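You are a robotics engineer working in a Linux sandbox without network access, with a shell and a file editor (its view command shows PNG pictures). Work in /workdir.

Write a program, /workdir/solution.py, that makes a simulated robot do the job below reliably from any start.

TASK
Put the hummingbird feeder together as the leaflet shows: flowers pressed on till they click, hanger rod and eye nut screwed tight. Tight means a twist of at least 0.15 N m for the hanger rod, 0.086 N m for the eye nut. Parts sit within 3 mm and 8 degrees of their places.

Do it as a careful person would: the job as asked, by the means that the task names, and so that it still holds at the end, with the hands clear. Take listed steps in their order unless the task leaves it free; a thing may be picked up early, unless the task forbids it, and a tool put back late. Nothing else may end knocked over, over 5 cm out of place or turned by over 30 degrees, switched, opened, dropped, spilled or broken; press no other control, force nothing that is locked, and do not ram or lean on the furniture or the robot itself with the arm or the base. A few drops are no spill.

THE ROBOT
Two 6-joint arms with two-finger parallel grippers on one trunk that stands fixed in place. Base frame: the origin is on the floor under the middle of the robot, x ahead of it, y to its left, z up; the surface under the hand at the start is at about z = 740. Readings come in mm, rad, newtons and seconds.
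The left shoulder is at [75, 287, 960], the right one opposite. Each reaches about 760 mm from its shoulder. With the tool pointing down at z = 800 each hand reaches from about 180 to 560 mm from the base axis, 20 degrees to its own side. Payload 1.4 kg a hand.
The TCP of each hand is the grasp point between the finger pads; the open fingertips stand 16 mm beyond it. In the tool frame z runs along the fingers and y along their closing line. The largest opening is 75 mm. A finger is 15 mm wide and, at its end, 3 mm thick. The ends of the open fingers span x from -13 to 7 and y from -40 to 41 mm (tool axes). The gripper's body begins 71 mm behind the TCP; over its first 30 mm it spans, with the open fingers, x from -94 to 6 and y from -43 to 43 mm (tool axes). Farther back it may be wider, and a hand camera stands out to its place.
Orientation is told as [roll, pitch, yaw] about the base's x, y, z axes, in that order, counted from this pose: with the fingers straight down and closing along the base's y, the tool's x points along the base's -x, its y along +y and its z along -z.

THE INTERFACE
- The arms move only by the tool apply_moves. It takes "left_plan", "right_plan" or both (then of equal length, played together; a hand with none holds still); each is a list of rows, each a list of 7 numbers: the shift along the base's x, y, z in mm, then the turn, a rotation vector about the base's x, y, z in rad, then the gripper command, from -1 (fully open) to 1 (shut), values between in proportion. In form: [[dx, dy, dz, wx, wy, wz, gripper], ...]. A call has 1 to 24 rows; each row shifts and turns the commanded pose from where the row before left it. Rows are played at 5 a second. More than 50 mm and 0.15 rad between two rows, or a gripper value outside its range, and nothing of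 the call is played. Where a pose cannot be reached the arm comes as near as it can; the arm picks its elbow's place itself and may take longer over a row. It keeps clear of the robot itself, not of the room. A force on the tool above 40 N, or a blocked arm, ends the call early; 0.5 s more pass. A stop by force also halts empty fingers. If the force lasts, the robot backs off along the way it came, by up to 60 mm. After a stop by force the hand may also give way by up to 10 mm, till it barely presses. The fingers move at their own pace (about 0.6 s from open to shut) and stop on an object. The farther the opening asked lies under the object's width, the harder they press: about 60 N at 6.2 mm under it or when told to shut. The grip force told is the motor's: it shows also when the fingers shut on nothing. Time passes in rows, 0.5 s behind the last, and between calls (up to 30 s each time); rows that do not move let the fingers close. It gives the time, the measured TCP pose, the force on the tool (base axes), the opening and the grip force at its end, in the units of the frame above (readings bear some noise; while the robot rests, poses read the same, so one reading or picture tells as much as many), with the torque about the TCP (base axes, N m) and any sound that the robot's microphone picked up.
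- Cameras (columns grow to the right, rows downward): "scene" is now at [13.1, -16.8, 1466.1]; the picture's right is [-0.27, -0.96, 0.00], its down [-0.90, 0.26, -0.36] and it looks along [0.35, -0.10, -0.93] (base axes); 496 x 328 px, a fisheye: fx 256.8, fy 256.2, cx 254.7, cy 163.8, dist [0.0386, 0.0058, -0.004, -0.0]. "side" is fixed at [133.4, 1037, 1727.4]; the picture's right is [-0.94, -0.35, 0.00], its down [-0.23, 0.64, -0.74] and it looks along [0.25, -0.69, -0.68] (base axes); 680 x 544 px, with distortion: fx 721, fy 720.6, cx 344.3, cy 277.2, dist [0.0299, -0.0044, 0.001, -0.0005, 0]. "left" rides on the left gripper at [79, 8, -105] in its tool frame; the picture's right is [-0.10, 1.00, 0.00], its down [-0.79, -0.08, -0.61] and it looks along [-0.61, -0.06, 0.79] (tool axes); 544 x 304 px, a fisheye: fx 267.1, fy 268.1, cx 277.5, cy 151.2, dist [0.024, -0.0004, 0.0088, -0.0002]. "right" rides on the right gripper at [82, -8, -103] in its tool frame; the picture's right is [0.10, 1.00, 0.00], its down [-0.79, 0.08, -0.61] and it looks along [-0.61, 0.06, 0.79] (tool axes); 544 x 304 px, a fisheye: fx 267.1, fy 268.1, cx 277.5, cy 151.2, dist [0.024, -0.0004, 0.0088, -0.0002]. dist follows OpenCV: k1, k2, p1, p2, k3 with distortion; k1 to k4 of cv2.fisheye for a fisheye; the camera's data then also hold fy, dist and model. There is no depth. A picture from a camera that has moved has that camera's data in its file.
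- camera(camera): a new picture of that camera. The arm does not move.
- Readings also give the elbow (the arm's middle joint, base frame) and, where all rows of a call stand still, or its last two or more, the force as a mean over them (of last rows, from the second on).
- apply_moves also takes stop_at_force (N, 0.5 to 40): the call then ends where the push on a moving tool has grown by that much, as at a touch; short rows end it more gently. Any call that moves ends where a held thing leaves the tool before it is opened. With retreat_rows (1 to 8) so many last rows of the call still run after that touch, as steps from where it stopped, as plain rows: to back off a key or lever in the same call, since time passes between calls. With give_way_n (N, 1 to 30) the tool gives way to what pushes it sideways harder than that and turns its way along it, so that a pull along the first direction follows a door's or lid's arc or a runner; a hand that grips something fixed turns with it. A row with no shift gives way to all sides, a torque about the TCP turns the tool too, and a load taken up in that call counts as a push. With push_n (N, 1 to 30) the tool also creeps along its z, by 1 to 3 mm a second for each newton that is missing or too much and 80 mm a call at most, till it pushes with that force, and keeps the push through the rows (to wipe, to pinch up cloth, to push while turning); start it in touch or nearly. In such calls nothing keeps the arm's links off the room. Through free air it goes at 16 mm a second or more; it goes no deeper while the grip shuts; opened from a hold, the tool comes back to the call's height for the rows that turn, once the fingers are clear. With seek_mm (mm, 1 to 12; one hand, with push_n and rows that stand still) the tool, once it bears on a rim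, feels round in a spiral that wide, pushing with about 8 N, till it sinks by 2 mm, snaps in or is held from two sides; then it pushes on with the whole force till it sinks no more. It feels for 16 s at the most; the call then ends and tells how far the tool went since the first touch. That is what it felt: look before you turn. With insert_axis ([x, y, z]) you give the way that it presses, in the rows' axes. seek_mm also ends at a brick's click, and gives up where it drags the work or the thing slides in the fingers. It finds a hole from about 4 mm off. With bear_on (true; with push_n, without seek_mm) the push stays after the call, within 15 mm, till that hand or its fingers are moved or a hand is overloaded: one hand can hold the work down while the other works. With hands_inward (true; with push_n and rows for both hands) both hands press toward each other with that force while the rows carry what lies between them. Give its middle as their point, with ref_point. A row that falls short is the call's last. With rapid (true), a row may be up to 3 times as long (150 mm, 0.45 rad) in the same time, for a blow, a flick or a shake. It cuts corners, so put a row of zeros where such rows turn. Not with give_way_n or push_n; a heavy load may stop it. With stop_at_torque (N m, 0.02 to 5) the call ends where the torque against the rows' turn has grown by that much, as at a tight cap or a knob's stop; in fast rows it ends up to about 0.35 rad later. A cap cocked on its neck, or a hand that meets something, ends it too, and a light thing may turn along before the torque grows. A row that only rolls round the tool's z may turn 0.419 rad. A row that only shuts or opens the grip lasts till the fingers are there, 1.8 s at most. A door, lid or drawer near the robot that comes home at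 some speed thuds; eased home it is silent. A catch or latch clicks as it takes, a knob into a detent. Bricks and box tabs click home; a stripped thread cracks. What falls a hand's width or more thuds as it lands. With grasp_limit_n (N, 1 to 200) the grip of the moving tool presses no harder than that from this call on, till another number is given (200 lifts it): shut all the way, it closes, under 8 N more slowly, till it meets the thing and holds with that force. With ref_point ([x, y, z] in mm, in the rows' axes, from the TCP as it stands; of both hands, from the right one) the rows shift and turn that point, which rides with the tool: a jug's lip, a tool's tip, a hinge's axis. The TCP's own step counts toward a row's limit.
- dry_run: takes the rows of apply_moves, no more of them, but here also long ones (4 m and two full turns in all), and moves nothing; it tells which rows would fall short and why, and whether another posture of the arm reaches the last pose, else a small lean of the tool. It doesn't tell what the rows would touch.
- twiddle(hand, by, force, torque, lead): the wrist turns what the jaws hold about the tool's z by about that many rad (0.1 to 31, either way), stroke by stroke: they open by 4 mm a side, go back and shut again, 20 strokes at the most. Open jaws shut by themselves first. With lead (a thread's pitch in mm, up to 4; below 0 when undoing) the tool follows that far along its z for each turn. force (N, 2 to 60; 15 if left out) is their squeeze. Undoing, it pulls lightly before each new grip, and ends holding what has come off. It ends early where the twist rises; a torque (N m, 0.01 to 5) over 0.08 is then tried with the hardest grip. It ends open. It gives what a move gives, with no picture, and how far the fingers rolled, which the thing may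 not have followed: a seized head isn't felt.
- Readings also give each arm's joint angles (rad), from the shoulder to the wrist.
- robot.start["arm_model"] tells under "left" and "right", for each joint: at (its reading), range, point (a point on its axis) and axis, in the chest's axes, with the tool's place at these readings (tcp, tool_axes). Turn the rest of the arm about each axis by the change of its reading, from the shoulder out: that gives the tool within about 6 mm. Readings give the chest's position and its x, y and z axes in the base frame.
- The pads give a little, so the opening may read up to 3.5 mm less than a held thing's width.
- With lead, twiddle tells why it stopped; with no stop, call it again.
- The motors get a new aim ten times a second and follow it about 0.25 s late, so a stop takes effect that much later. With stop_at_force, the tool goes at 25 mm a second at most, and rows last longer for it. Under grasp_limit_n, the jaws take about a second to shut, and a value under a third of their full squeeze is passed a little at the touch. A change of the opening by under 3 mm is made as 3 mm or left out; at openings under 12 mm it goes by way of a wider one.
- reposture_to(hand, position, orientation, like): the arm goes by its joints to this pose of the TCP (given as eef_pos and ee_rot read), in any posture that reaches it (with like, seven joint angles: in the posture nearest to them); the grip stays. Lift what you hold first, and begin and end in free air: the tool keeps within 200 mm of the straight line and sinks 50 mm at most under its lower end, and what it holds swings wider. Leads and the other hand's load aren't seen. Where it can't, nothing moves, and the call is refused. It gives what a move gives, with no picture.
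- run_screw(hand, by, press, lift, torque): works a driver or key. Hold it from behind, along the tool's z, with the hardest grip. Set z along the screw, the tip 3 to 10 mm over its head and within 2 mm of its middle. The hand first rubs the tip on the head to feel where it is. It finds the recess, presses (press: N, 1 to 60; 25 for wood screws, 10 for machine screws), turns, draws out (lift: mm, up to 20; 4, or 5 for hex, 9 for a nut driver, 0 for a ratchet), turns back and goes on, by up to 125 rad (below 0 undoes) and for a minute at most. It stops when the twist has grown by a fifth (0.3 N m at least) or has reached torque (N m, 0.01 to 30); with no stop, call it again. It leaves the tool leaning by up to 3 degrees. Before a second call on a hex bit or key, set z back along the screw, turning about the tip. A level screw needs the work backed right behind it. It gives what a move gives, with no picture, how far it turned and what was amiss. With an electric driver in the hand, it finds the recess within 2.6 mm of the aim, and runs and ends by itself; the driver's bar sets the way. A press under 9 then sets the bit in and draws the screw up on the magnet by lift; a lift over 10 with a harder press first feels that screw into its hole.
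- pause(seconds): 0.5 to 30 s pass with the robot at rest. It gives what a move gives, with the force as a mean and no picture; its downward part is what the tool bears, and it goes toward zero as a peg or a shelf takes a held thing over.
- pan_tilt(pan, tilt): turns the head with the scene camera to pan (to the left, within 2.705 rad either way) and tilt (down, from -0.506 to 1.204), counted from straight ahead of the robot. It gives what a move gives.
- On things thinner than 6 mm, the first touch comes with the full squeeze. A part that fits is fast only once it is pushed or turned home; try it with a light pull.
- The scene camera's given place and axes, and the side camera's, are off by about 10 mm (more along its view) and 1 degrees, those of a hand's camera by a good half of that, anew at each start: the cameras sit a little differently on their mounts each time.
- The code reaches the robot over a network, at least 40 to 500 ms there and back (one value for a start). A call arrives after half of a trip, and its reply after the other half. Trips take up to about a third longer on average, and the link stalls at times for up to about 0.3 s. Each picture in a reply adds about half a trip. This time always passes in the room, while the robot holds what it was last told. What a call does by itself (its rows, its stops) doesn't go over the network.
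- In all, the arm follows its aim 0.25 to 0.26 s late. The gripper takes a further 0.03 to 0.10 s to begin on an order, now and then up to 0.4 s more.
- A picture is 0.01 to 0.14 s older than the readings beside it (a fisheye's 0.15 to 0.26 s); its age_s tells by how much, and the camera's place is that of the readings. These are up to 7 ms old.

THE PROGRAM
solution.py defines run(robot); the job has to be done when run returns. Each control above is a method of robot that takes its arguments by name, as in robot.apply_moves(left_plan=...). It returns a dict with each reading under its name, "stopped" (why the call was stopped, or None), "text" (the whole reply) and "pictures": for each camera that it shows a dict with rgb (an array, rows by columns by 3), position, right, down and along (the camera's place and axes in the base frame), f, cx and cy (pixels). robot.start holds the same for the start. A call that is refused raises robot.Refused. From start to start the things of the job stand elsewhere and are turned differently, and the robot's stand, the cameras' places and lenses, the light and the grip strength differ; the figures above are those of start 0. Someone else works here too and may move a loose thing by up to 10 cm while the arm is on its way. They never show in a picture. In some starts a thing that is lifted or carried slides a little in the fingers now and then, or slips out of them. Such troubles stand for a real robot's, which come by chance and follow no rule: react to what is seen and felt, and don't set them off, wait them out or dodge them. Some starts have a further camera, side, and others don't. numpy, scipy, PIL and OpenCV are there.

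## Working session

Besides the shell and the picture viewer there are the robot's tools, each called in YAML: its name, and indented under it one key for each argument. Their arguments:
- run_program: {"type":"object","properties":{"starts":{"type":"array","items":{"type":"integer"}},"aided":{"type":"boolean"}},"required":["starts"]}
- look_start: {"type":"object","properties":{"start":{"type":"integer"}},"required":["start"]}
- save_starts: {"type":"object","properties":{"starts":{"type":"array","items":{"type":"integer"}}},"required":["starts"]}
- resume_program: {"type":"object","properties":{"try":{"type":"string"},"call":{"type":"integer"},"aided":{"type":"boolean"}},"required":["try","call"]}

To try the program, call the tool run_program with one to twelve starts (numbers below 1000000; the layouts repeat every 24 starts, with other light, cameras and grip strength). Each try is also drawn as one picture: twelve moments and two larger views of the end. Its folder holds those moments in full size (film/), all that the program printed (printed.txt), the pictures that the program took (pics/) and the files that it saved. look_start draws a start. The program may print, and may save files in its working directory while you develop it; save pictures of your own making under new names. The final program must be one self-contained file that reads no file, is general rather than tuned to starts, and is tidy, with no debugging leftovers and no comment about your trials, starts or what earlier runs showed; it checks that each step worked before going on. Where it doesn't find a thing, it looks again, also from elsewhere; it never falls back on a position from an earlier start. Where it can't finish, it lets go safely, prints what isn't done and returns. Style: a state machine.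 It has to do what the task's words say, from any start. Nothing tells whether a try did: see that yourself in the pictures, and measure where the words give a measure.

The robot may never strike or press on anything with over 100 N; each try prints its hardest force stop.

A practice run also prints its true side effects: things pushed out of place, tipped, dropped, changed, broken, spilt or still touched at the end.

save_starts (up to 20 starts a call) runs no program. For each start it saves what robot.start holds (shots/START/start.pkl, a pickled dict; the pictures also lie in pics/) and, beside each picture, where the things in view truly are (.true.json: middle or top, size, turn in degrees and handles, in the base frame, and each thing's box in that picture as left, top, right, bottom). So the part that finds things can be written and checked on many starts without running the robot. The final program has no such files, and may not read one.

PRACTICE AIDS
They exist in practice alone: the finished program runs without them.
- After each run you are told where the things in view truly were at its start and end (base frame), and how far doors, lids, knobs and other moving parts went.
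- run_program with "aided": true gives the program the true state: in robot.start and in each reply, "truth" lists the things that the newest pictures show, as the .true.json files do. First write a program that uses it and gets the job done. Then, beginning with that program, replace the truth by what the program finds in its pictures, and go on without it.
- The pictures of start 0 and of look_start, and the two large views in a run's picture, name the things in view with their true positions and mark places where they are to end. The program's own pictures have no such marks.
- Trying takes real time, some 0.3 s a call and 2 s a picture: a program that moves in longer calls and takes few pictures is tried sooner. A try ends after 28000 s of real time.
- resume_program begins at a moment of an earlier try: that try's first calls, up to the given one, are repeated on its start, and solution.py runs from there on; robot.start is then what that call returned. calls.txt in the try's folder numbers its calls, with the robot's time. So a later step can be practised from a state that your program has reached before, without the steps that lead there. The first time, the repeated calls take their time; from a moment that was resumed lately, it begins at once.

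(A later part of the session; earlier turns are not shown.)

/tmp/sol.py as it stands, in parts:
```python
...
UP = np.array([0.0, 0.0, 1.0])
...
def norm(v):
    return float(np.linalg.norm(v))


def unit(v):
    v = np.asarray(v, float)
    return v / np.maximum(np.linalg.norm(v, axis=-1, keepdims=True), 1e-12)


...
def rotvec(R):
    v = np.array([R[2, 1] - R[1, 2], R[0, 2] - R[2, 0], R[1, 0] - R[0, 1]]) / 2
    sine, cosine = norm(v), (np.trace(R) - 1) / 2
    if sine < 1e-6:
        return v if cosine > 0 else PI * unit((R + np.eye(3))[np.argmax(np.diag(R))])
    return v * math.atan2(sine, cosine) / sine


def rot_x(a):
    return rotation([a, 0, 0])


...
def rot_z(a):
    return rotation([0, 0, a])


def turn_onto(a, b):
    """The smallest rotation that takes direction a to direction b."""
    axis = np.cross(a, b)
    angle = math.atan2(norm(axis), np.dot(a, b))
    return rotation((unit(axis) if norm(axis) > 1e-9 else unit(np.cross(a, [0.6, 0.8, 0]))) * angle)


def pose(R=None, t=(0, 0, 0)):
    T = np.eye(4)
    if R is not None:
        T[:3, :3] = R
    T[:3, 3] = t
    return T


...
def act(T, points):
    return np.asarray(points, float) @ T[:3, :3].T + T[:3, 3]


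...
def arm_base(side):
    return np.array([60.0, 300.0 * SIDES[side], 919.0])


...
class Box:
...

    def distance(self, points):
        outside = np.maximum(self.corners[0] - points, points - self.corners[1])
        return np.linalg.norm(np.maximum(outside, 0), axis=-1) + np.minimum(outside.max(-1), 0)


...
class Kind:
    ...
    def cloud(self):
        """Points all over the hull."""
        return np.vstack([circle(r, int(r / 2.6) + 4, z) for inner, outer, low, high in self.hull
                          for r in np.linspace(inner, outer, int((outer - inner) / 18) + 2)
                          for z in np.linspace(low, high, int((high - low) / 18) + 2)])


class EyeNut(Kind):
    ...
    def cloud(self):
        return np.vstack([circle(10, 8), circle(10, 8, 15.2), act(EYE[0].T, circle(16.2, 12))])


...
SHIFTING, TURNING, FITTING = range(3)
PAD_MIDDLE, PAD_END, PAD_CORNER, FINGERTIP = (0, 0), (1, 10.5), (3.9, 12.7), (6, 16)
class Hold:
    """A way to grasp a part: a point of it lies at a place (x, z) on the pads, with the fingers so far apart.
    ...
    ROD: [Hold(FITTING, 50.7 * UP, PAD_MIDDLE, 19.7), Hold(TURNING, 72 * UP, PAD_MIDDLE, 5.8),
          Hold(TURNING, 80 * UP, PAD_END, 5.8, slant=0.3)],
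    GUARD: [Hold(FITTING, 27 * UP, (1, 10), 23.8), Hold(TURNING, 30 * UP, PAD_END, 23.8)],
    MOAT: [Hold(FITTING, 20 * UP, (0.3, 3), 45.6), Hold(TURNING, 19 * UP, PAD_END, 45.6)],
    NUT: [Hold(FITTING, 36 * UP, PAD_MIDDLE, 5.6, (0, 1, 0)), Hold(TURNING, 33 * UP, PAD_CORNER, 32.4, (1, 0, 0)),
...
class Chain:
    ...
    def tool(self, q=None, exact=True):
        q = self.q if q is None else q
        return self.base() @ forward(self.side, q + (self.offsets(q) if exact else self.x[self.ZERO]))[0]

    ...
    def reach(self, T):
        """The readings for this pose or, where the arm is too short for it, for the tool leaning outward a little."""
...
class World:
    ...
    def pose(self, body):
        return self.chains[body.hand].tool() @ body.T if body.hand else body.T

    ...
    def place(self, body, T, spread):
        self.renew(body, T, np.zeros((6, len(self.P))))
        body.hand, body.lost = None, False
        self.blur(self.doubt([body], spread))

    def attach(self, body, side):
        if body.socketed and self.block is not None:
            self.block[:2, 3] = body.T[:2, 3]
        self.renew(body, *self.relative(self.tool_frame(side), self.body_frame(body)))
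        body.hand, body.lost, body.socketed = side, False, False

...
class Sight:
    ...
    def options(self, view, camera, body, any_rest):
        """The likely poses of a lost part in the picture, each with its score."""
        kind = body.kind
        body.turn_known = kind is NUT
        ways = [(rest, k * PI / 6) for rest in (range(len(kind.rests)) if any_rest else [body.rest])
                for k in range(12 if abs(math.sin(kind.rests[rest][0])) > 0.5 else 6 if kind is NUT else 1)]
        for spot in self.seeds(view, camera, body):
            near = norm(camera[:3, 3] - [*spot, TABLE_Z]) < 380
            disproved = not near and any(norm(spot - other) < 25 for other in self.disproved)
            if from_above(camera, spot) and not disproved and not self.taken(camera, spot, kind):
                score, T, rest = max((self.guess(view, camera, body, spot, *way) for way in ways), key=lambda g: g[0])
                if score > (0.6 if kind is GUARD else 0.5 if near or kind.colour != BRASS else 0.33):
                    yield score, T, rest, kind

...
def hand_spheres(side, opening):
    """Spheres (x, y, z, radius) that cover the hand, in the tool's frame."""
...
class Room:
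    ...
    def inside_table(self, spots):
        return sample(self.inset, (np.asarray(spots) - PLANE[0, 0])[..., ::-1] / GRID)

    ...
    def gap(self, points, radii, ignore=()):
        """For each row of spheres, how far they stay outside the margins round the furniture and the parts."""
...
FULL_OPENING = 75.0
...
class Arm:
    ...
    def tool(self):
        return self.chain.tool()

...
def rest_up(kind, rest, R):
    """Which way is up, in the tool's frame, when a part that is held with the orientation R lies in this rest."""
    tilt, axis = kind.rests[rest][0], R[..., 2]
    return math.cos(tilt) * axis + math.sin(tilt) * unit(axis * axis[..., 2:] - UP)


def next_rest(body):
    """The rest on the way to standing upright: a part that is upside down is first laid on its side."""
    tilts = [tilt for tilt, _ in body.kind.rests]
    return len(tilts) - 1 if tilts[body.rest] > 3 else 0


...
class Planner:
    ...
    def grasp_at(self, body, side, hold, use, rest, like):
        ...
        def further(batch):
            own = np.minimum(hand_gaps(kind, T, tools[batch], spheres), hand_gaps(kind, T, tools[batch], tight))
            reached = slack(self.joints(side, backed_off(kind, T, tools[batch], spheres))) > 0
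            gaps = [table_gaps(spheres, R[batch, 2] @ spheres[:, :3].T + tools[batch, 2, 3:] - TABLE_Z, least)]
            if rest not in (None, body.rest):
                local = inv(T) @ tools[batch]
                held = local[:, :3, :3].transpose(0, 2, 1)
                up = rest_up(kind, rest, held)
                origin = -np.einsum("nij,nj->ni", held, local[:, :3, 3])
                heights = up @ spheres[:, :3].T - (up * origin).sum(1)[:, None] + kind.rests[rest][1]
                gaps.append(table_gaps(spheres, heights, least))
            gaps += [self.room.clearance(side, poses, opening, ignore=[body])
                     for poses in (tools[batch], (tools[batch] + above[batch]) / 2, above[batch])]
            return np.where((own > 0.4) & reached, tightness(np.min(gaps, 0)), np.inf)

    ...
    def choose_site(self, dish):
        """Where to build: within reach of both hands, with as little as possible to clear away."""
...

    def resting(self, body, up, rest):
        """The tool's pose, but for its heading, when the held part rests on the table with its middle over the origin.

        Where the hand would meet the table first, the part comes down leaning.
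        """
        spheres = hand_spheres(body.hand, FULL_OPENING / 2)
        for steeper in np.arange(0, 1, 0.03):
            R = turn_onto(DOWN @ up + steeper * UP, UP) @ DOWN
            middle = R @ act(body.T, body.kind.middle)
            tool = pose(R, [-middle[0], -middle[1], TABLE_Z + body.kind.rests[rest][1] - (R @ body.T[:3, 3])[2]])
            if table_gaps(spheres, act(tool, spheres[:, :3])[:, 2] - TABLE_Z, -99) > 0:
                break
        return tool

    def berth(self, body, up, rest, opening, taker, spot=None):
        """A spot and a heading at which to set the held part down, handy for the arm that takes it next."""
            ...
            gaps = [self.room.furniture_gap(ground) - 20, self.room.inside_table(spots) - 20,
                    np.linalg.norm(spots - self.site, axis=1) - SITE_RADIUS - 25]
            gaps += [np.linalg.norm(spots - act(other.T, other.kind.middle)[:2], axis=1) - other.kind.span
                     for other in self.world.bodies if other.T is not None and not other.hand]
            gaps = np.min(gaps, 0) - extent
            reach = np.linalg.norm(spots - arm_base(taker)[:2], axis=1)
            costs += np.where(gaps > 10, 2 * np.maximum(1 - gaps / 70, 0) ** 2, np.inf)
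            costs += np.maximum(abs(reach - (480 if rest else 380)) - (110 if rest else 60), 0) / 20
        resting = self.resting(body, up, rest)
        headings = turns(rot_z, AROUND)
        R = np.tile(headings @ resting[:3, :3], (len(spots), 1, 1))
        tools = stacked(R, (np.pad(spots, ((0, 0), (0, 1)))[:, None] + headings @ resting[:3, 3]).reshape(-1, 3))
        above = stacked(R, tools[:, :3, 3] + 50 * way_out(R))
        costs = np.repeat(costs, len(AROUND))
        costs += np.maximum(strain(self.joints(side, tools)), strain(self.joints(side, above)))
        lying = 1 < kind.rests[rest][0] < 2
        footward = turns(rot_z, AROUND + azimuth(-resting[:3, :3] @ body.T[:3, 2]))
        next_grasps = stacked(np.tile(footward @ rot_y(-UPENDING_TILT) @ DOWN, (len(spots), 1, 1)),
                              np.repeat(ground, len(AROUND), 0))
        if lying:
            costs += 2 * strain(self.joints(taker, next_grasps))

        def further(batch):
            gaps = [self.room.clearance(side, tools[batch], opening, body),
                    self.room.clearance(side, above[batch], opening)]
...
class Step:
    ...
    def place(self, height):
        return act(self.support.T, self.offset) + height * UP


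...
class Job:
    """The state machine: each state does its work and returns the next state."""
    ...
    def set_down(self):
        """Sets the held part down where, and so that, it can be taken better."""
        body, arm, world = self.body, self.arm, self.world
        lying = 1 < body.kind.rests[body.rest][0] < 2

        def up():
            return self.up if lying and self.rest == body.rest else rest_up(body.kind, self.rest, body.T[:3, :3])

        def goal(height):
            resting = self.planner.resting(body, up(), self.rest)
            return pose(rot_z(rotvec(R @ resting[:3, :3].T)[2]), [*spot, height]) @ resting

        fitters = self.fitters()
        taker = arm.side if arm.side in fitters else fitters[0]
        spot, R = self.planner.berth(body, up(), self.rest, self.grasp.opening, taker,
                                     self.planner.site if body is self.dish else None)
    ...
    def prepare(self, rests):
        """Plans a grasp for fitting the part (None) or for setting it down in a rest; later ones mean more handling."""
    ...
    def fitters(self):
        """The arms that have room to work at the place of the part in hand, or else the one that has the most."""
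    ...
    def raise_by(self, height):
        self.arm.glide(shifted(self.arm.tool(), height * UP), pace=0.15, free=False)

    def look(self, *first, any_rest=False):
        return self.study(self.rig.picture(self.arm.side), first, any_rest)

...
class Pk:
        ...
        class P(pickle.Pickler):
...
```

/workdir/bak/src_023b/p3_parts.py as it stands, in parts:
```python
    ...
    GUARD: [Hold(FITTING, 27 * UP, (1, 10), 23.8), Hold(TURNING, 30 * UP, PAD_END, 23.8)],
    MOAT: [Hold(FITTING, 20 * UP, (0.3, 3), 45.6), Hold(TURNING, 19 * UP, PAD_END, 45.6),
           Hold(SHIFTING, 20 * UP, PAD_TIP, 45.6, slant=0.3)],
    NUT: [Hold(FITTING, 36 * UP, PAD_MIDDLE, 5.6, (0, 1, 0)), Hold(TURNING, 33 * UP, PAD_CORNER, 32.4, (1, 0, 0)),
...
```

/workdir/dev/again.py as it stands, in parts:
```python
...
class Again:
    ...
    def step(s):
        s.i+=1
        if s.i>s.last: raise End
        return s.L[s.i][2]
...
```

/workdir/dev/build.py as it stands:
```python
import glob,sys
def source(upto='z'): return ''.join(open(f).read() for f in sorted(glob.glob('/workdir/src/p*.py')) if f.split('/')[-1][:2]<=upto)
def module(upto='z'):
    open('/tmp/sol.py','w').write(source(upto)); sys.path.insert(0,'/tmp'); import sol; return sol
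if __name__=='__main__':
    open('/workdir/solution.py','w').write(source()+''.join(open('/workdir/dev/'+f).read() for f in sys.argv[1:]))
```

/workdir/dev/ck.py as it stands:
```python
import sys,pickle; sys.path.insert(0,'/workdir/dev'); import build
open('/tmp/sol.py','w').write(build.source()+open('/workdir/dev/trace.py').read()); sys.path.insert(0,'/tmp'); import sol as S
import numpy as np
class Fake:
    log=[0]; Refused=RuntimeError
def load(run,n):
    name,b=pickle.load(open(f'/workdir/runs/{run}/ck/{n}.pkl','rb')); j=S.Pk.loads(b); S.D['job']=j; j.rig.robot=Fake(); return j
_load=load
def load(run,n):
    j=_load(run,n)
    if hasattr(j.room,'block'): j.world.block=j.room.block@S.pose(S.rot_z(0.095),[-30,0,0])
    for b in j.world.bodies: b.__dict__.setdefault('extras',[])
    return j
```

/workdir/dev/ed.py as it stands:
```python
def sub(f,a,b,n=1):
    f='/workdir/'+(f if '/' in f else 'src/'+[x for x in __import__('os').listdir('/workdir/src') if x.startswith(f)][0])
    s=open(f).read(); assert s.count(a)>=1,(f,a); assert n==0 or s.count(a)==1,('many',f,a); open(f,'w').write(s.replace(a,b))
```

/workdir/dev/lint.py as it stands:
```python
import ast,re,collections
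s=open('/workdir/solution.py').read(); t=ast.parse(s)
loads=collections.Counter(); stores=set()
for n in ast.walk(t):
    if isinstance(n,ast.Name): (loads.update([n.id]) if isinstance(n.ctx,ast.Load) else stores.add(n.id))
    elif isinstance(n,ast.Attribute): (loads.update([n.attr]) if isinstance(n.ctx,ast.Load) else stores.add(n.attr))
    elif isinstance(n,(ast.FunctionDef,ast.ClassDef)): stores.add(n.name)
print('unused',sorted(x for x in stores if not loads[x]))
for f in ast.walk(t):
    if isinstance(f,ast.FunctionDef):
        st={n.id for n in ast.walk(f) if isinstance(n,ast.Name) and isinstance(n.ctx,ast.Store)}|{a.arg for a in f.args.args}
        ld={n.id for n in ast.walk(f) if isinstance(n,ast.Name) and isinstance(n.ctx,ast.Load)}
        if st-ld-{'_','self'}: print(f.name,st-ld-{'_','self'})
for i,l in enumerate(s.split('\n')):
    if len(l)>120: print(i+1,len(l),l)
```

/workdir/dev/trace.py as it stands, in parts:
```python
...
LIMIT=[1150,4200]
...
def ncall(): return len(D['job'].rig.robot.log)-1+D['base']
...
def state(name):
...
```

View /tmp/o.png

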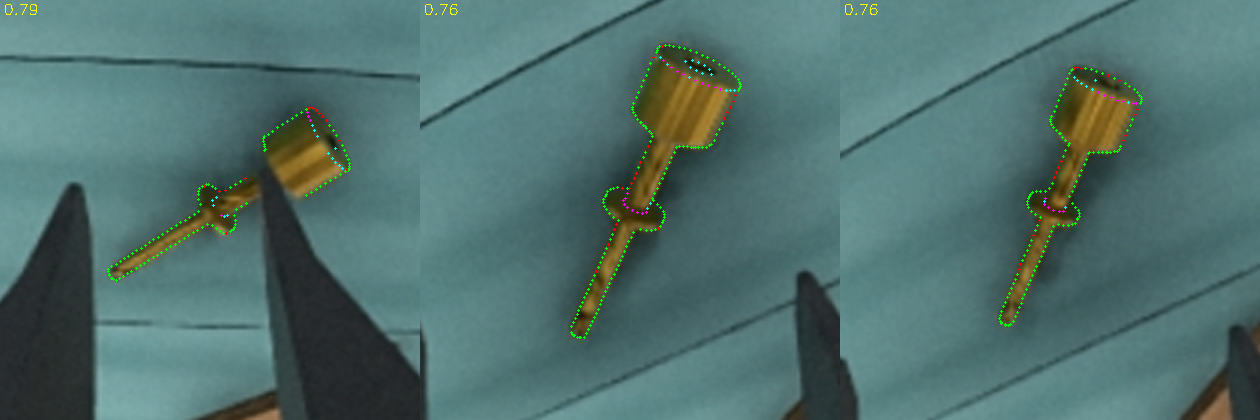

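```bash
cd /workdir && cat > /tmp/e.py <<'E'
import sys; sys.path.insert(0,'/workdir/dev')
from ed import *
sub('p3','''          Hold(TURNING, 80 * UP, PAD_END, 5.8, slant=0.3)],''','''          Hold(TURNING, 80 * UP, PAD_END, 5.8, slant=0.3), Hold(TURNING, 14 * UP, (1, 9), 26, slant=0.2)],''')
E
python /tmp/e.py; cat > dev/rests.py <<'E'
# offline: can a part that lies anyhow be brought upright and grasped for fitting?
import sys; sys.path.insert(0,'/workdir/dev')
from ck import *
import math,collections
from multiprocessing import Pool
def trial(a):
    run,n,k,rest,seed=a; rng=np.random.default_rng(seed)
    j=load(run,n); w=j.world; b=w.bodies[k]; kind=b.kind
    j.step=next(s for s in j.steps if s.body is b); j.body=b; j.step.tries=0; b.socketed=False
    while 1:
        p=rng.uniform([220,-620],[700,620]); tilt,h=kind.rests[rest]
        T=S.pose(S.rot_z(rng.uniform(0,6.28))@S.rot_x(tilt),[*p,740+h])
        if min(S.norm(p-S.arm_base(s)[:2]) for s in S.SIDES)<600 and j.room.inside_table([p])[0]>20 and j.room.gap(S.act(T,kind.cloud())[None],0,[b])[0]>0: break
    w.place(b,T,S.RESTING); b.rest=rest; b.sure=True; out=[]
    for _ in range(8):
        j.step.tries+=1; j.grasp=None
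        try:
            st=j.prepare([None,0] if b.rest==0 else [S.next_rest(b),b.rest])
            if st.__name__!='pick': return 'ok '+st.__name__,p,T
            if j.rest is None: return 'ok %d'%len(out),p,T
            g=j.grasp; c=w.chains[g.side]; c.q=c.reach(g.tool(b.T)); w.attach(b,g.side); up0=c.tool()[2,:3]
            lying=1<kind.rests[b.rest][0]<2
            up=up0 if lying and j.rest==b.rest else S.rest_up(kind,j.rest,b.T[:3,:3])
            f=j.fitters(); taker=g.side if g.side in f else f[0]
            spot,R=j.planner.berth(b,up,j.rest,g.opening,taker)
            r=j.planner.resting(b,up,j.rest); tool=S.pose(S.rot_z(S.rotvec(R@r[:3,:3].T)[2]),[*spot,0])@r
            T2=tool@b.T; b.hand=None; tilt,h=kind.rests[j.rest]; R=T2[:3,:3]
            lev=math.cos(tilt)*S.UP+math.sin(tilt)*S.unit(R[:,2]*[1,1,0])
            w.place(b,S.pose(S.turn_onto(R[:,2],lev)@R,[*T2[:2,3],740+h]),S.RESTING); b.rest=j.rest; out.append(j.rest)
        except S.Trouble as e: return 'FAIL %s %s'%(out,str(e)[:12]),p,T
    return 'LOOP %s'%out,p,T
if __name__=='__main__':
    run,n=sys.argv[1],int(sys.argv[2]); N=int(sys.argv[3]); j=load(run,n); site=j.dish.T[:2,3]
    with Pool(8) as P:
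        for k,rest in ((8,1),(8,0),(4,1),(4,2),(4,0),(10,1),(10,2),(11,1)):
            r=P.map(trial,[(run,n,k,rest,s) for s in range(N)])
            print(j.world.bodies[k].kind.name,rest,dict(sorted(collections.Counter(x[0] for x in r).items())))
            b=j.world.bodies[k]
            print('    ',[(s,*p.round().astype(int).tolist(),'gap',round(j.room.gap(S.act(T,b.kind.cloud())[None],0,[b])[0])) for s,(x,p,T) in enumerate(r) if x[0]!='o'][:6])
E
nproc; ls runs/034_start267/ck | sort -n | head -12 | tr '\n' ' '; grep -m1 'PICK flow' runs/034_start267/trace.txt
```

```text
2
31.pkl 45.pkl 52.pkl 66.pkl 74.pkl 77.pkl 94.pkl 102.pkl 105.pkl 117.pkl 133.pkl 136.pkl  105 PICK flow3 t=228 right rest None hold [ 0.   0.  17.5] lean 0.00 cant 0.00 cost 0.0 
```

```bash
cd /workdir && sed -i 's/Pool(8)/Pool(2)/' dev/rests.py && time OMP_NUM_THREADS=1 timeout 570 python dev/rests.py 034_start267 105 40
```

```text
hanger rod 1 {'FAIL [] no hand can ': 2, 'ok 1': 13, 'ok 2': 25}
     [(32, 297, 90, 'gap', 5), (35, 382, -51, 'gap', 8)]
hanger rod 0 {'ok 0': 33, 'ok 1': 7}
     []
flower 1 {'FAIL [] no hand can ': 2, 'LOOP [1, 1, 1, 1, 1, 1, 1, 1]': 38}
     [(0, 526, -285, 'gap', 178), (1, 466, 559, 'gap', 26), (2, 346, -250, 'gap', 12), (3, 261, -326, 'gap', 68), (4, 259, 133, 'gap', 37), (5, 606, 382, 'gap', 3)]
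flower 2 {'FAIL [] no hand can ': 3, 'ok 1': 22, 'ok 2': 15}
     [(5, 606, 382, 'gap', 9), (32, 297, 90, 'gap', 9), (35, 382, -51, 'gap', 10)]
flower 0 {'FAIL [] no hand can ': 2, 'ok 0': 30, 'ok 1': 8}
     [(30, 333, -88, 'gap', 5), (32, 297, 90, 'gap', 3)]
ant moat 1 {'FAIL [] no hand can ': 40}
     [(0, 526, -285, 'gap', 170), (1, 466, 559, 'gap', 17), (2, 346, -250, 'gap', 1), (3, 261, -326, 'gap', 59), (4, 259, 133, 'gap', 21), (5, 357, -553, 'gap', 189)]
ant moat 2 {'FAIL [] no hand can ': 3, 'ok 1': 17, 'ok 2': 20}
     [(2, 264, 124, 'gap', 12), (5, 606, 382, 'gap', 6), (22, 396, -373, 'gap', 8)]
eye nut 1 {'ok 1': 6, 'ok 2': 34}
     []
real	8m20.769s
user	15m26.135s
sys	0m5.203s
```

```bash
cd /workdir && cat > /tmp/e.py <<'E'
import sys; sys.path.insert(0,'/workdir/dev')
from ed import *
sub('p3','''Hold(TURNING, 19 * UP, PAD_END, 45.6)],''','''Hold(TURNING, 19 * UP, PAD_END, 45.6),
           Hold(TURNING, 9 * UP, PAD_END, 44.6)],''')
sub('p3','''    def distance(self, points):
        """How far points in the part's frame lie outside its hull."""''','''    def on_side(self, rest):
        return 1 < self.rests[rest][0] < 2

    def distance(self, points):
        """How far points in the part's frame lie outside its hull."""''')
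sub('p5','''12 if abs(math.sin(kind.rests[rest][0])) > 0.5 else''','''12 if kind.on_side(rest) else''')
sub('p8','''    """Which way is up, in the tool's frame, when a part that is held with the orientation R lies in this rest."""
    tilt, axis = kind.rests[rest][0], R[..., 2]
    return math.cos(tilt) * axis + math.sin(tilt) * unit(axis * axis[..., 2:] - UP)
''','''    """Which way is up, in the tool's frame, when a part that is held with the orientation R is put in this rest."""
    axis = R[..., 2]
    return unit(axis * axis[..., 2:] - UP) if kind.on_side(rest) else math.cos(kind.rests[rest][0]) * axis
''')
sub('p8','''                heights = up @ spheres[:, :3].T - (up * origin).sum(1)[:, None] + kind.rests[rest][1]
''','''                heights = up @ spheres[:, :3].T - (up * origin).sum(1)[:, None]
                heights += kind.radius if kind.on_side(rest) else kind.rests[rest][1]
''')
sub('p8','''        spheres = hand_spheres(body.hand, FULL_OPENING / 2)
''','''        spheres, cloud = hand_spheres(body.hand, FULL_OPENING / 2), act(body.T, body.kind.cloud())
''')
sub('p8','''TABLE_Z + body.kind.rests[rest][1] - (R @ body.T[:3, 3])[2]])''','''TABLE_Z - (cloud @ R[2]).min()])''')
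sub('p8','''        lying = 1 < kind.rests[rest][0] < 2
''','''        lying = kind.on_side(rest)
''')
sub('p9','''        lying = 1 < body.kind.rests[body.rest][0] < 2

        def up():
            return self.up if lying and self.rest == body.rest else rest_up(body.kind, self.rest, body.T[:3, :3])
''','''        stays_on_side = body.kind.on_side(body.rest) and self.rest == body.rest

        def up():
            return self.up if stays_on_side else rest_up(body.kind, self.rest, body.T[:3, :3])
''')
E
python /tmp/e.py; cat > dev/x_rest.py <<'E'

# DEV-ONLY: lays parts on their sides / upside down, forgets them, and lets the program right them
LIMIT[0]=620
PLAN=[]
def choose(self):
    B=self.world.bodies
    if self.planner.site is None:
        self.planner.choose_site(self.dish)
        fl=min(B[3:8],key=lambda b:abs(norm(b.T[:2,3]-arm_base('right')[:2])-400))
        PLAN.extend([[fl,[2,1],0],[B[10],[2,1],0],[B[8],[1],0]])
    if not PLAN: return self.finish
    body,goals,n=PLAN[0]; PLAN[0][2]+=1
    self.step=next(s for s in self.steps if s.body is body); self.body=body; self.grasp=None; self.step.tries=min(n+1,5)
    if n>20: print('GAVE UP',body.kind.name,goals,ncall()); PLAN.pop(0); return self.choose
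    if goals and body.rest==goals[0] and not body.lost:
        goals.pop(0)
        if not goals: body.lost,body.sure=True,False; body.rest=0; print('laid',body.kind.name,ncall()); self.raise_by(45); self.look(any_rest=True)
        return self.choose
    if body.lost: return self.find
    if goals: return self.prepare([0] if body.socketed else [goals[0],body.rest])
    if body.rest==0 and body.sure: print('righted',body.kind.name,ncall()); PLAN.pop(0); return self.choose
    return self.prepare([0] if body.rest==0 else [next_rest(body),body.rest])
Job.choose=choose; state('choose')
E
sed -i 's/for k,rest in ((8,1),(8,0),(4,1),(4,2),(4,0),(10,1),(10,2),(11,1)):/for k,rest in eval(sys.argv[4]):/' dev/rests.py
time OMP_NUM_THREADS=1 timeout 570 python dev/rests.py 034_start267 105 12 '((4,1),(10,1))'; python dev/build.py; python dev/lint.py; python dev/build.py trace.py x_rest.py
```

```text
flower 1 {'ok 2': 11, 'ok 3': 1}
     []
ant moat 1 {'ok 2': 12}
     []
unused ['_', '__init__']
resting {'rest'}
real	0m30.002s
user	0m56.112s
sys	0m0.512s
```

```bash
cd /workdir && cat > /tmp/e.py <<'E'
import sys; sys.path.insert(0,'/workdir/dev')
from ed import *
sub('p8','def resting(self, body, up, rest):','def resting(self, body, up):')
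sub('p8','self.resting(body, up, rest)','self.resting(body, up)')
sub('p9','self.planner.resting(body, up(), self.rest)','self.planner.resting(body, up())')
sub('dev/rests.py','j.planner.resting(b,up,j.rest)','j.planner.resting(b,up)')
E
python /tmp/e.py; python dev/build.py; python dev/lint.py; python dev/build.py trace.py x_rest.py; OMP_NUM_THREADS=1 python dev/rests.py 034_start267 105 4 '((8,1),(11,1))'
```

```text
unused ['_', '__init__']
hanger rod 1 {'ok 2': 4}
     []
eye nut 1 {'ok 2': 4}
     []
```

run_program:
  starts: [4,7,8,13,22]

```text
start 4: the program ran to its end; ended at 855 s after 620 calls; force stops 0; side effects: none; picture: runs/035_start4/film.png
truly, at the start (base frame, mm): nectar dish middle [426.0, -44.0, 776.0], turned -91.0 degrees; perch ring middle [369.0, 199.0, 750.0], turned -176.0 degrees; feeder cover middle [500.0, -243.0, 752.0], turned -2.0 degrees; rain guard middle [345.0, 438.0, 757.0], turned -6.0 degrees; ant moat middle [392.0, -449.0, 752.0], turned -11.0 degrees; feeding flower middle [541.0, -107.0, 749.0], turned -51.0 degrees; feeding flower middle [345.0, -237.0, 749.0], turned 157.0 degrees; feeding flower middle [619.0, -37.0, 749.0], turned 176.0 degrees; feeding flower middle [629.0, -92.0, 749.0], turned -1.0 degrees; feeding flower middle [421.0, -354.0, 749.0], turned -5.0 degrees; hanger rod middle [568.0, 225.0, 797.0], turned -65.0 degrees; eye nut middle [603.0, 393.0, 748.0], turned -64.0 degrees; drilled block middle [580.0, 198.0, 746.0], turned -65.0 degrees
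truly, at the end (base frame, mm): nectar dish middle [426.0, -44.0, 776.0], turned -91.0 degrees; perch ring middle [369.0, 199.0, 750.0], turned -176.0 degrees; feeder cover middle [500.0, -243.0, 752.0], turned -2.0 degrees; rain guard middle [345.0, 438.0, 757.0], turned -6.0 degrees; ant moat middle [424.0, -464.0, 762.0], turned 66.0 degrees; feeding flower middle [541.0, -107.0, 749.0], turned -51.0 degrees; feeding flower middle [345.0, -237.0, 749.0], turned 157.0 degrees; feeding flower middle [619.0, -37.0, 749.0], turned 176.0 degrees; feeding flower middle [629.0, -92.0, 749.0], turned -1.0 degrees; feeding flower middle [506.0, -390.0, 751.0], turned -104.0 degrees; hanger rod middle [568.0, 225.0, 797.0], turned -65.0 degrees; eye nut middle [603.0, 393.0, 748.0], turned -64.0 degrees
GAVE UP flower [1] 446
t + 24]}, **options)
  File "solution.py", line 1554, in call
    self.reading = getattr(self.robot, control)(**arguments)
                   ~~~~~~~~~~~~~~~~~~~~~~~~~~~~^^^^^^^^^^^^^
  File "solution.py", line 2502, in g
    if len(s.log) > LIMIT[0] or time.time() - s.t0 > LIMIT[1]: raise Watchdog(f'watchdog after {len(s.log)} calls')
                                                               ^^^^^^^^^^^^^^^^^^^^^^^^^^^^^^^^^^^^^^^^^^^^^^^^^^^^
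<run_path>.Watchdog: watchdog after 621 calls

real 704s cpu 46s

start 7: the program ran to its end; ended at 968 s after 620 calls; force stops 0; side effects: none; picture: runs/035_start7/film.png
truly, at the start (base frame, mm): nectar dish middle [420.0, 45.0, 776.0], turned 111.0 degrees; perch ring middle [494.0, 277.0, 750.0], turned -80.0 degrees; feeder cover middle [512.0, -139.0, 752.0], turned -172.0 degrees; rain guard middle [554.0, 508.0, 757.0], turned 102.0 degrees; ant moat middle [344.0, -436.0, 752.0], turned -93.0 degrees; feeding flower middle [529.0, -270.0, 749.0], turned 133.0 degrees; feeding flower middle [271.0, -185.0, 749.0], turned -98.0 degrees; feeding flower middle [563.0, 18.0, 749.0], turned -139.0 degrees; feeding flower middle [346.0, -271.0, 749.0], turned -122.0 degrees; feeding flower middle [505.0, -331.0, 749.0], turned 145.0 degrees; hanger rod middle [702.0, 373.0, 797.0], turned -108.0 degrees; eye nut middle [584.0, 102.0, 748.0], turned -61.0 degrees
truly, at the end (base frame, mm): nectar dish middle [420.0, 45.0, 776.0], turned 111.0 degrees; perch ring middle [494.0, 277.0, 750.0], turned -80.0 degrees; feeder cover middle [512.0, -139.0, 752.0], turned -172.0 degrees; rain guard middle [554.0, 508.0, 757.0], turned 102.0 degrees; ant moat middle [414.0, -400.0, 752.0], turned 37.0 degrees; feeding flower middle [529.0, -270.0, 749.0], turned 133.0 degrees; feeding flower middle [271.0, -185.0, 749.0], turned -98.0 degrees; feeding flower middle [563.0, 18.0, 749.0], turned -139.0 degrees; feeding flower middle [346.0, -271.0, 749.0], turned -122.0 degrees; feeding flower middle [550.0, -380.0, 751.0], turned 83.0 degrees; hanger rod middle [366.0, 520.0, 750.0], turned -23.0 degrees; eye nut middle [584.0,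 102.0, 748.0], turned -61.0 degrees; drilled block middle [683.0, 343.0, 746.0], turned -101.0 degrees
Trouble: the flower is not to be seen where it should be.
GAVE UP flower [1] 421
Trouble: the ant moat is not to be seen where it should be.
laid ant moat 477
Trouble: the ant moat is not to be seen where it should be.
Trouble: the ant moat is not to be seen where it should be.
righted ant moat 549
laid hanger rod 599
t(q, 2, 0).tolist())
  File "solution.py", line 1554, in call
    self.reading = getattr(self.robot, control)(**arguments)
                   ~~~~~~~~~~~~~~~~~~~~~~~~~~~~^^^^^^^^^^^^^
  File "solution.py", line 2502, in g
    if len(s.log) > LIMIT[0] or time.time() - s.t0 > LIMIT[1]: raise Watchdog(f'watchdog after {len(s.log)} calls')
                                                               ^^^^^^^^^^^^^^^^^^^^^^^^^^^^^^^^^^^^^^^^^^^^^^^^^^^^
<run_path>.Watchdog: watchdog after 621 calls

real 778s cpu 65s

start 8: the program ran to its end; ended at 1020 s after 620 calls; force stops 0; side effects: none; picture: runs/035_start8/film.png
truly, at the start (base frame, mm): nectar dish middle [316.0, 41.0, 776.0], turned 102.0 degrees; perch ring middle [424.0, 278.0, 750.0], turned -18.0 degrees; feeder cover middle [633.0, -351.0, 752.0], turned 33.0 degrees; rain guard middle [422.0, 494.0, 757.0], turned -173.0 degrees; ant moat middle [489.0, -209.0, 752.0], turned 85.0 degrees; feeding flower middle [586.0, -185.0, 749.0], turned 157.0 degrees; feeding flower middle [621.0, -130.0, 749.0], turned -26.0 degrees; feeding flower middle [519.0, -109.0, 749.0], turned 133.0 degrees; feeding flower middle [403.0, -374.0, 749.0], turned 112.0 degrees; feeding flower middle [478.0, 12.0, 749.0], turned 34.0 degrees; hanger rod middle [605.0, 359.0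, 797.0], turned -94.0 degrees; eye nut middle [584.0, -13.0, 748.0], turned 18.0 degrees
truly, at the end (base frame, mm): nectar dish middle [316.0, 41.0, 776.0], turned 102.0 degrees; perch ring middle [424.0, 278.0, 750.0], turned -18.0 degrees; feeder cover middle [633.0, -351.0, 752.0], turned 33.0 degrees; rain guard middle [422.0, 494.0, 757.0], turned -173.0 degrees; ant moat middle [390.0, -164.0, 751.0], turned 13.0 degrees; feeding flower middle [586.0, -185.0, 749.0], turned 157.0 degrees; feeding flower middle [621.0, -130.0, 749.0], turned -26.0 degrees; feeding flower middle [519.0, -109.0, 749.0], turned 133.0 degrees; feeding flower middle [469.0, -364.0, 750.0], turned -155.0 degrees; feeding flower middle [478.0, 12.0, 749.0], turned 34.0 degrees; hanger rod middle [605.0, 359.0, 797.0], turned -94.0 degrees; eye nut middle [584.0, -13.0, 748.0], turned 18.0 degrees; drilled block middle [603.0, 329.0, 746.0], turned -94.0 degrees; feeder leaflet middle [811.0, 113.0, 873.0], turned -88.0 degrees
GAVE UP flower [1] 410
Trouble: the ant moat is not to be seen where it should be.
Trouble: no hand can get at the ant moat.
laid ant moat 536
Trouble: the ant moat is not to be seen where it should be.
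Trouble: the ant moat is not to be seen where it should be.
GAVE UP ant moat [] 614
t + 24]}, **options)
  File "solution.py", line 1554, in call
    self.reading = getattr(self.robot, control)(**arguments)
                   ~~~~~~~~~~~~~~~~~~~~~~~~~~~~^^^^^^^^^^^^^
  File "solution.py", line 2502, in g
    if len(s.log) > LIMIT[0] or time.time() - s.t0 > LIMIT[1]: raise Watchdog(f'watchdog after {len(s.log)} calls')
                                                               ^^^^^^^^^^^^^^^^^^^^^^^^^^^^^^^^^^^^^^^^^^^^^^^^^^^^
<run_path>.Watchdog: watchdog after 621 calls

real 813s cpu 92s

start 13: the program ran to its end; ended at 1096 s after 620 calls; force stops 0; side effects: none; picture: runs/035_start13/film.png
truly, at the start (base frame, mm): nectar dish middle [479.0, -59.0, 776.0], turned -178.0 degrees; perch ring middle [468.0, 132.0, 750.0], turned 2.0 degrees; feeder cover middle [302.0, -158.0, 752.0], turned 85.0 degrees; rain guard middle [308.0, 389.0, 757.0], turned 75.0 degrees; ant moat middle [514.0, -337.0, 752.0], turned 47.0 degrees; feeding flower middle [433.0, -526.0, 749.0], turned -91.0 degrees; feeding flower middle [666.0, -281.0, 749.0], turned -120.0 degrees; feeding flower middle [372.0, -377.0, 749.0], turned -91.0 degrees; feeding flower middle [525.0, -411.0, 749.0], turned -145.0 degrees; feeding flower middle [650.0, -438.0, 749.0], turned 180.0 degrees; hanger rod middle [597.0, 356.0, 797.0], turned -101.0 degrees; eye nut middle [616.0, -71.0, 748.0], turned 73.0 degrees
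truly, at the end (base frame, mm): nectar dish middle [479.0, -59.0, 776.0], turned -178.0 degrees; perch ring middle [468.0, 132.0, 750.0], turned 2.0 degrees; feeder cover middle [302.0, -158.0, 752.0], turned 85.0 degrees; rain guard middle [308.0, 389.0, 757.0], turned 75.0 degrees; ant moat middle [457.0, -298.0, 751.0], turned -42.0 degrees; feeding flower middle [475.0, -521.0, 751.0], turned 48.0 degrees; feeding flower middle [666.0, -281.0, 749.0], turned -120.0 degrees; feeding flower middle [383.0, -376.0, 750.0], turned -109.0 degrees; feeding flower middle [525.0, -411.0, 749.0], turned -145.0 degrees; feeding flower middle [650.0, -438.0, 749.0], turned 180.0 degrees; hanger rod middle [571.0, 494.0, 750.0], turned 100.0 degrees; eye nut middle [616.0, -71.0, 748.0], turned 73.0 degrees; drilled block middle [590.0, 326.0, 746.0], turned -99.0 degrees
GAVE UP flower [1] 421
Trouble: the ant moat is not to be seen where it should be.
Trouble: the ant moat is not to be seen where it should be.
Trouble: the ant moat is not to be seen where it should be.
Trouble: no hand can get at the ant moat.
Trouble: no hand can get at the ant moat.
Trouble: no hand can get at the ant moat.
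Trouble: no hand can get at the ant moat.
GAVE UP ant moat [1] 560
laid hanger rod 605
t + 24]}, **options)
  File "solution.py", line 1554, in call
    self.reading = getattr(self.robot, control)(**arguments)
                   ~~~~~~~~~~~~~~~~~~~~~~~~~~~~^^^^^^^^^^^^^
  File "solution.py", line 2502, in g
    if len(s.log) > LIMIT[0] or time.time() - s.t0 > LIMIT[1]: raise Watchdog(f'watchdog after {len(s.log)} calls')
                                                               ^^^^^^^^^^^^^^^^^^^^^^^^^^^^^^^^^^^^^^^^^^^^^^^^^^^^
<run_path>.Watchdog: watchdog after 621 calls

real 853s cpu 80s

start 22: the program ran to its end; ended at 981 s after 620 calls; force stops 0; side effects: feeder rod is still touched; picture: runs/035_start22/film.png
truly, at the start (base frame, mm): nectar dish middle [481.0, -128.0, 776.0], turned -176.0 degrees; perch ring middle [481.0, 185.0, 750.0], turned -82.0 degrees; feeder cover middle [502.0, -504.0, 752.0], turned -163.0 degrees; rain guard middle [561.0, 421.0, 757.0], turned -156.0 degrees; ant moat middle [419.0, -346.0, 752.0], turned -45.0 degrees; feeding flower middle [351.0, -158.0, 749.0], turned -23.0 degrees; feeding flower middle [559.0, -260.0, 749.0], turned 162.0 degrees; feeding flower middle [597.0, -113.0, 749.0], turned 37.0 degrees; feeding flower middle [247.0, -368.0, 749.0], turned 73.0 degrees; feeding flower middle [548.0, -324.0, 749.0], turned 105.0 degrees; hanger rod middle [680.0, 212.0, 797.0], turned -93.0 degrees; eye nut middle [457.0, 21.0, 748.0], turned 137.0 degrees
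truly, at the end (base frame, mm): nectar dish middle [481.0, -128.0, 776.0], turned -176.0 degrees; perch ring middle [481.0, 185.0, 750.0], turned -82.0 degrees; feeder cover middle [502.0, -504.0, 752.0], turned -163.0 degrees; rain guard middle [561.0, 421.0, 757.0], turned -156.0 degrees; ant moat middle [355.0, -559.0, 751.0], turned 97.0 degrees; feeding flower middle [434.0, -260.0, 750.0], turned -87.0 degrees; feeding flower middle [559.0, -260.0, 749.0], turned 162.0 degrees; feeding flower middle [597.0, -113.0, 749.0], turned 37.0 degrees; feeding flower middle [247.0, -368.0, 749.0], turned 73.0 degrees; feeding flower middle [548.0, -324.0, 749.0], turned 105.0 degrees; hanger rod middle [394.0, 463.0, 753.0], turned -59.0 degrees; eye nut middle [457.0, 21.0, 748.0], turned 137.0 degrees; drilled block middle [677.0, 182.0, 746.0], turned -91.0 degrees
GAVE UP flower [1] 436
Trouble: the ant moat is not to be seen where it should be.
laid ant moat 519
Trouble: the ant moat is not to be seen where it should be.
Trouble: the ant moat is not to be seen where it should be.
GAVE UP ant moat [] 547
Trouble: the hanger rod is not to be seen where it should be.
t + 24]}, **options)
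  File "solution.py", line 1554, in call
    self.reading = getattr(self.robot, control)(**arguments)
                   ~~~~~~~~~~~~~~~~~~~~~~~~~~~~^^^^^^^^^^^^^
  File "solution.py", line 2502, in g
    if len(s.log) > LIMIT[0] or time.time() - s.t0 > LIMIT[1]: raise Watchdog(f'watchdog after {len(s.log)} calls')
                                                               ^^^^^^^^^^^^^^^^^^^^^^^^^^^^^^^^^^^^^^^^^^^^^^^^^^^^
<run_path>.Watchdog: watchdog after 621 calls

real 788s cpu 78s
```

```bash
cd /workdir && ls && ls src dev && wc -l src/*.py
```

```text
bak
dev
pics
runs
shots
solution.py
src
start0
dev:
W.pkl
again.py
armerr.py
armerr2.py
base0.py
batch.py
build.py
bundle.py
camfit.py
ck.py
cls.py
collect.py
devlog.py
ed.py
finger.pkl
fingerfit.py
glare.py
glare2.py
head.py
kin.py
kp.py
lay.py
lint.py
logger.py
mont.py
ovl.py
pics.py
press.py
replay.py
rests.py
resume.py
rp.py
shapes_par.py
slip.py
stat.py
synth.py
t_brass.py
t_leaf.py
t_nut.py
t_nutfit.py
t_red.py
t_rod.py
t_room.py
t_sc.py
t_survey.py
tight.py
trace.py
vis0.py
vis1.py
x_common.py
x_probe.py
x_rest.py
x_screw1.py
x_settle.py
x_tow.py

src:
p1_geometry.py
p2_vision.py
p3_parts.py
p4_world.py
p5_sight.py
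p6_room.py
p7_arm.py
p8_plan.py
p9_job.py
   195 src/p1_geometry.py
   378 src/p2_vision.py
   151 src/p3_parts.py
   211 src/p4_world.py
   265 src/p5_sight.py
   147 src/p6_room.py
   215 src/p7_arm.py
   327 src/p8_plan.py
   594 src/p9_job.py
  2483 total
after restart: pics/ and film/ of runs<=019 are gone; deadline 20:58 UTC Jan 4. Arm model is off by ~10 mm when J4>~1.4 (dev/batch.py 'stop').
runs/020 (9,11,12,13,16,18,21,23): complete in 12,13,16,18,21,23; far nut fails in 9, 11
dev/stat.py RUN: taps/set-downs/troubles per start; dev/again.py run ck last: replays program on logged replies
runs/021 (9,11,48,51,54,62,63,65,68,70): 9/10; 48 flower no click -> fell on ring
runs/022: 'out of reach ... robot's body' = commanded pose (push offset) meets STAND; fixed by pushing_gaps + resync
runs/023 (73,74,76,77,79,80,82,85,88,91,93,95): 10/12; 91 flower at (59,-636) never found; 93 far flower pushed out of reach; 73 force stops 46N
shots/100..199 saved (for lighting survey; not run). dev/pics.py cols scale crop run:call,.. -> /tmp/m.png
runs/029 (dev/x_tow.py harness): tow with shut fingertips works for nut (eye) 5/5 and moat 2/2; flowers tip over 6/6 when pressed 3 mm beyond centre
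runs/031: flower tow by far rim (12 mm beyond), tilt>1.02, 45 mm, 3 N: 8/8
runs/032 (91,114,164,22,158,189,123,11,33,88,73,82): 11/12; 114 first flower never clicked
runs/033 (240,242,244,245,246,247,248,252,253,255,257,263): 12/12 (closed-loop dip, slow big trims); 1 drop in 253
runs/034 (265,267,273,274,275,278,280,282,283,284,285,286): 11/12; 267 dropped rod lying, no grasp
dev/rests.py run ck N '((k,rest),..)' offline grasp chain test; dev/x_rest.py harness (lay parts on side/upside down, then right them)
```

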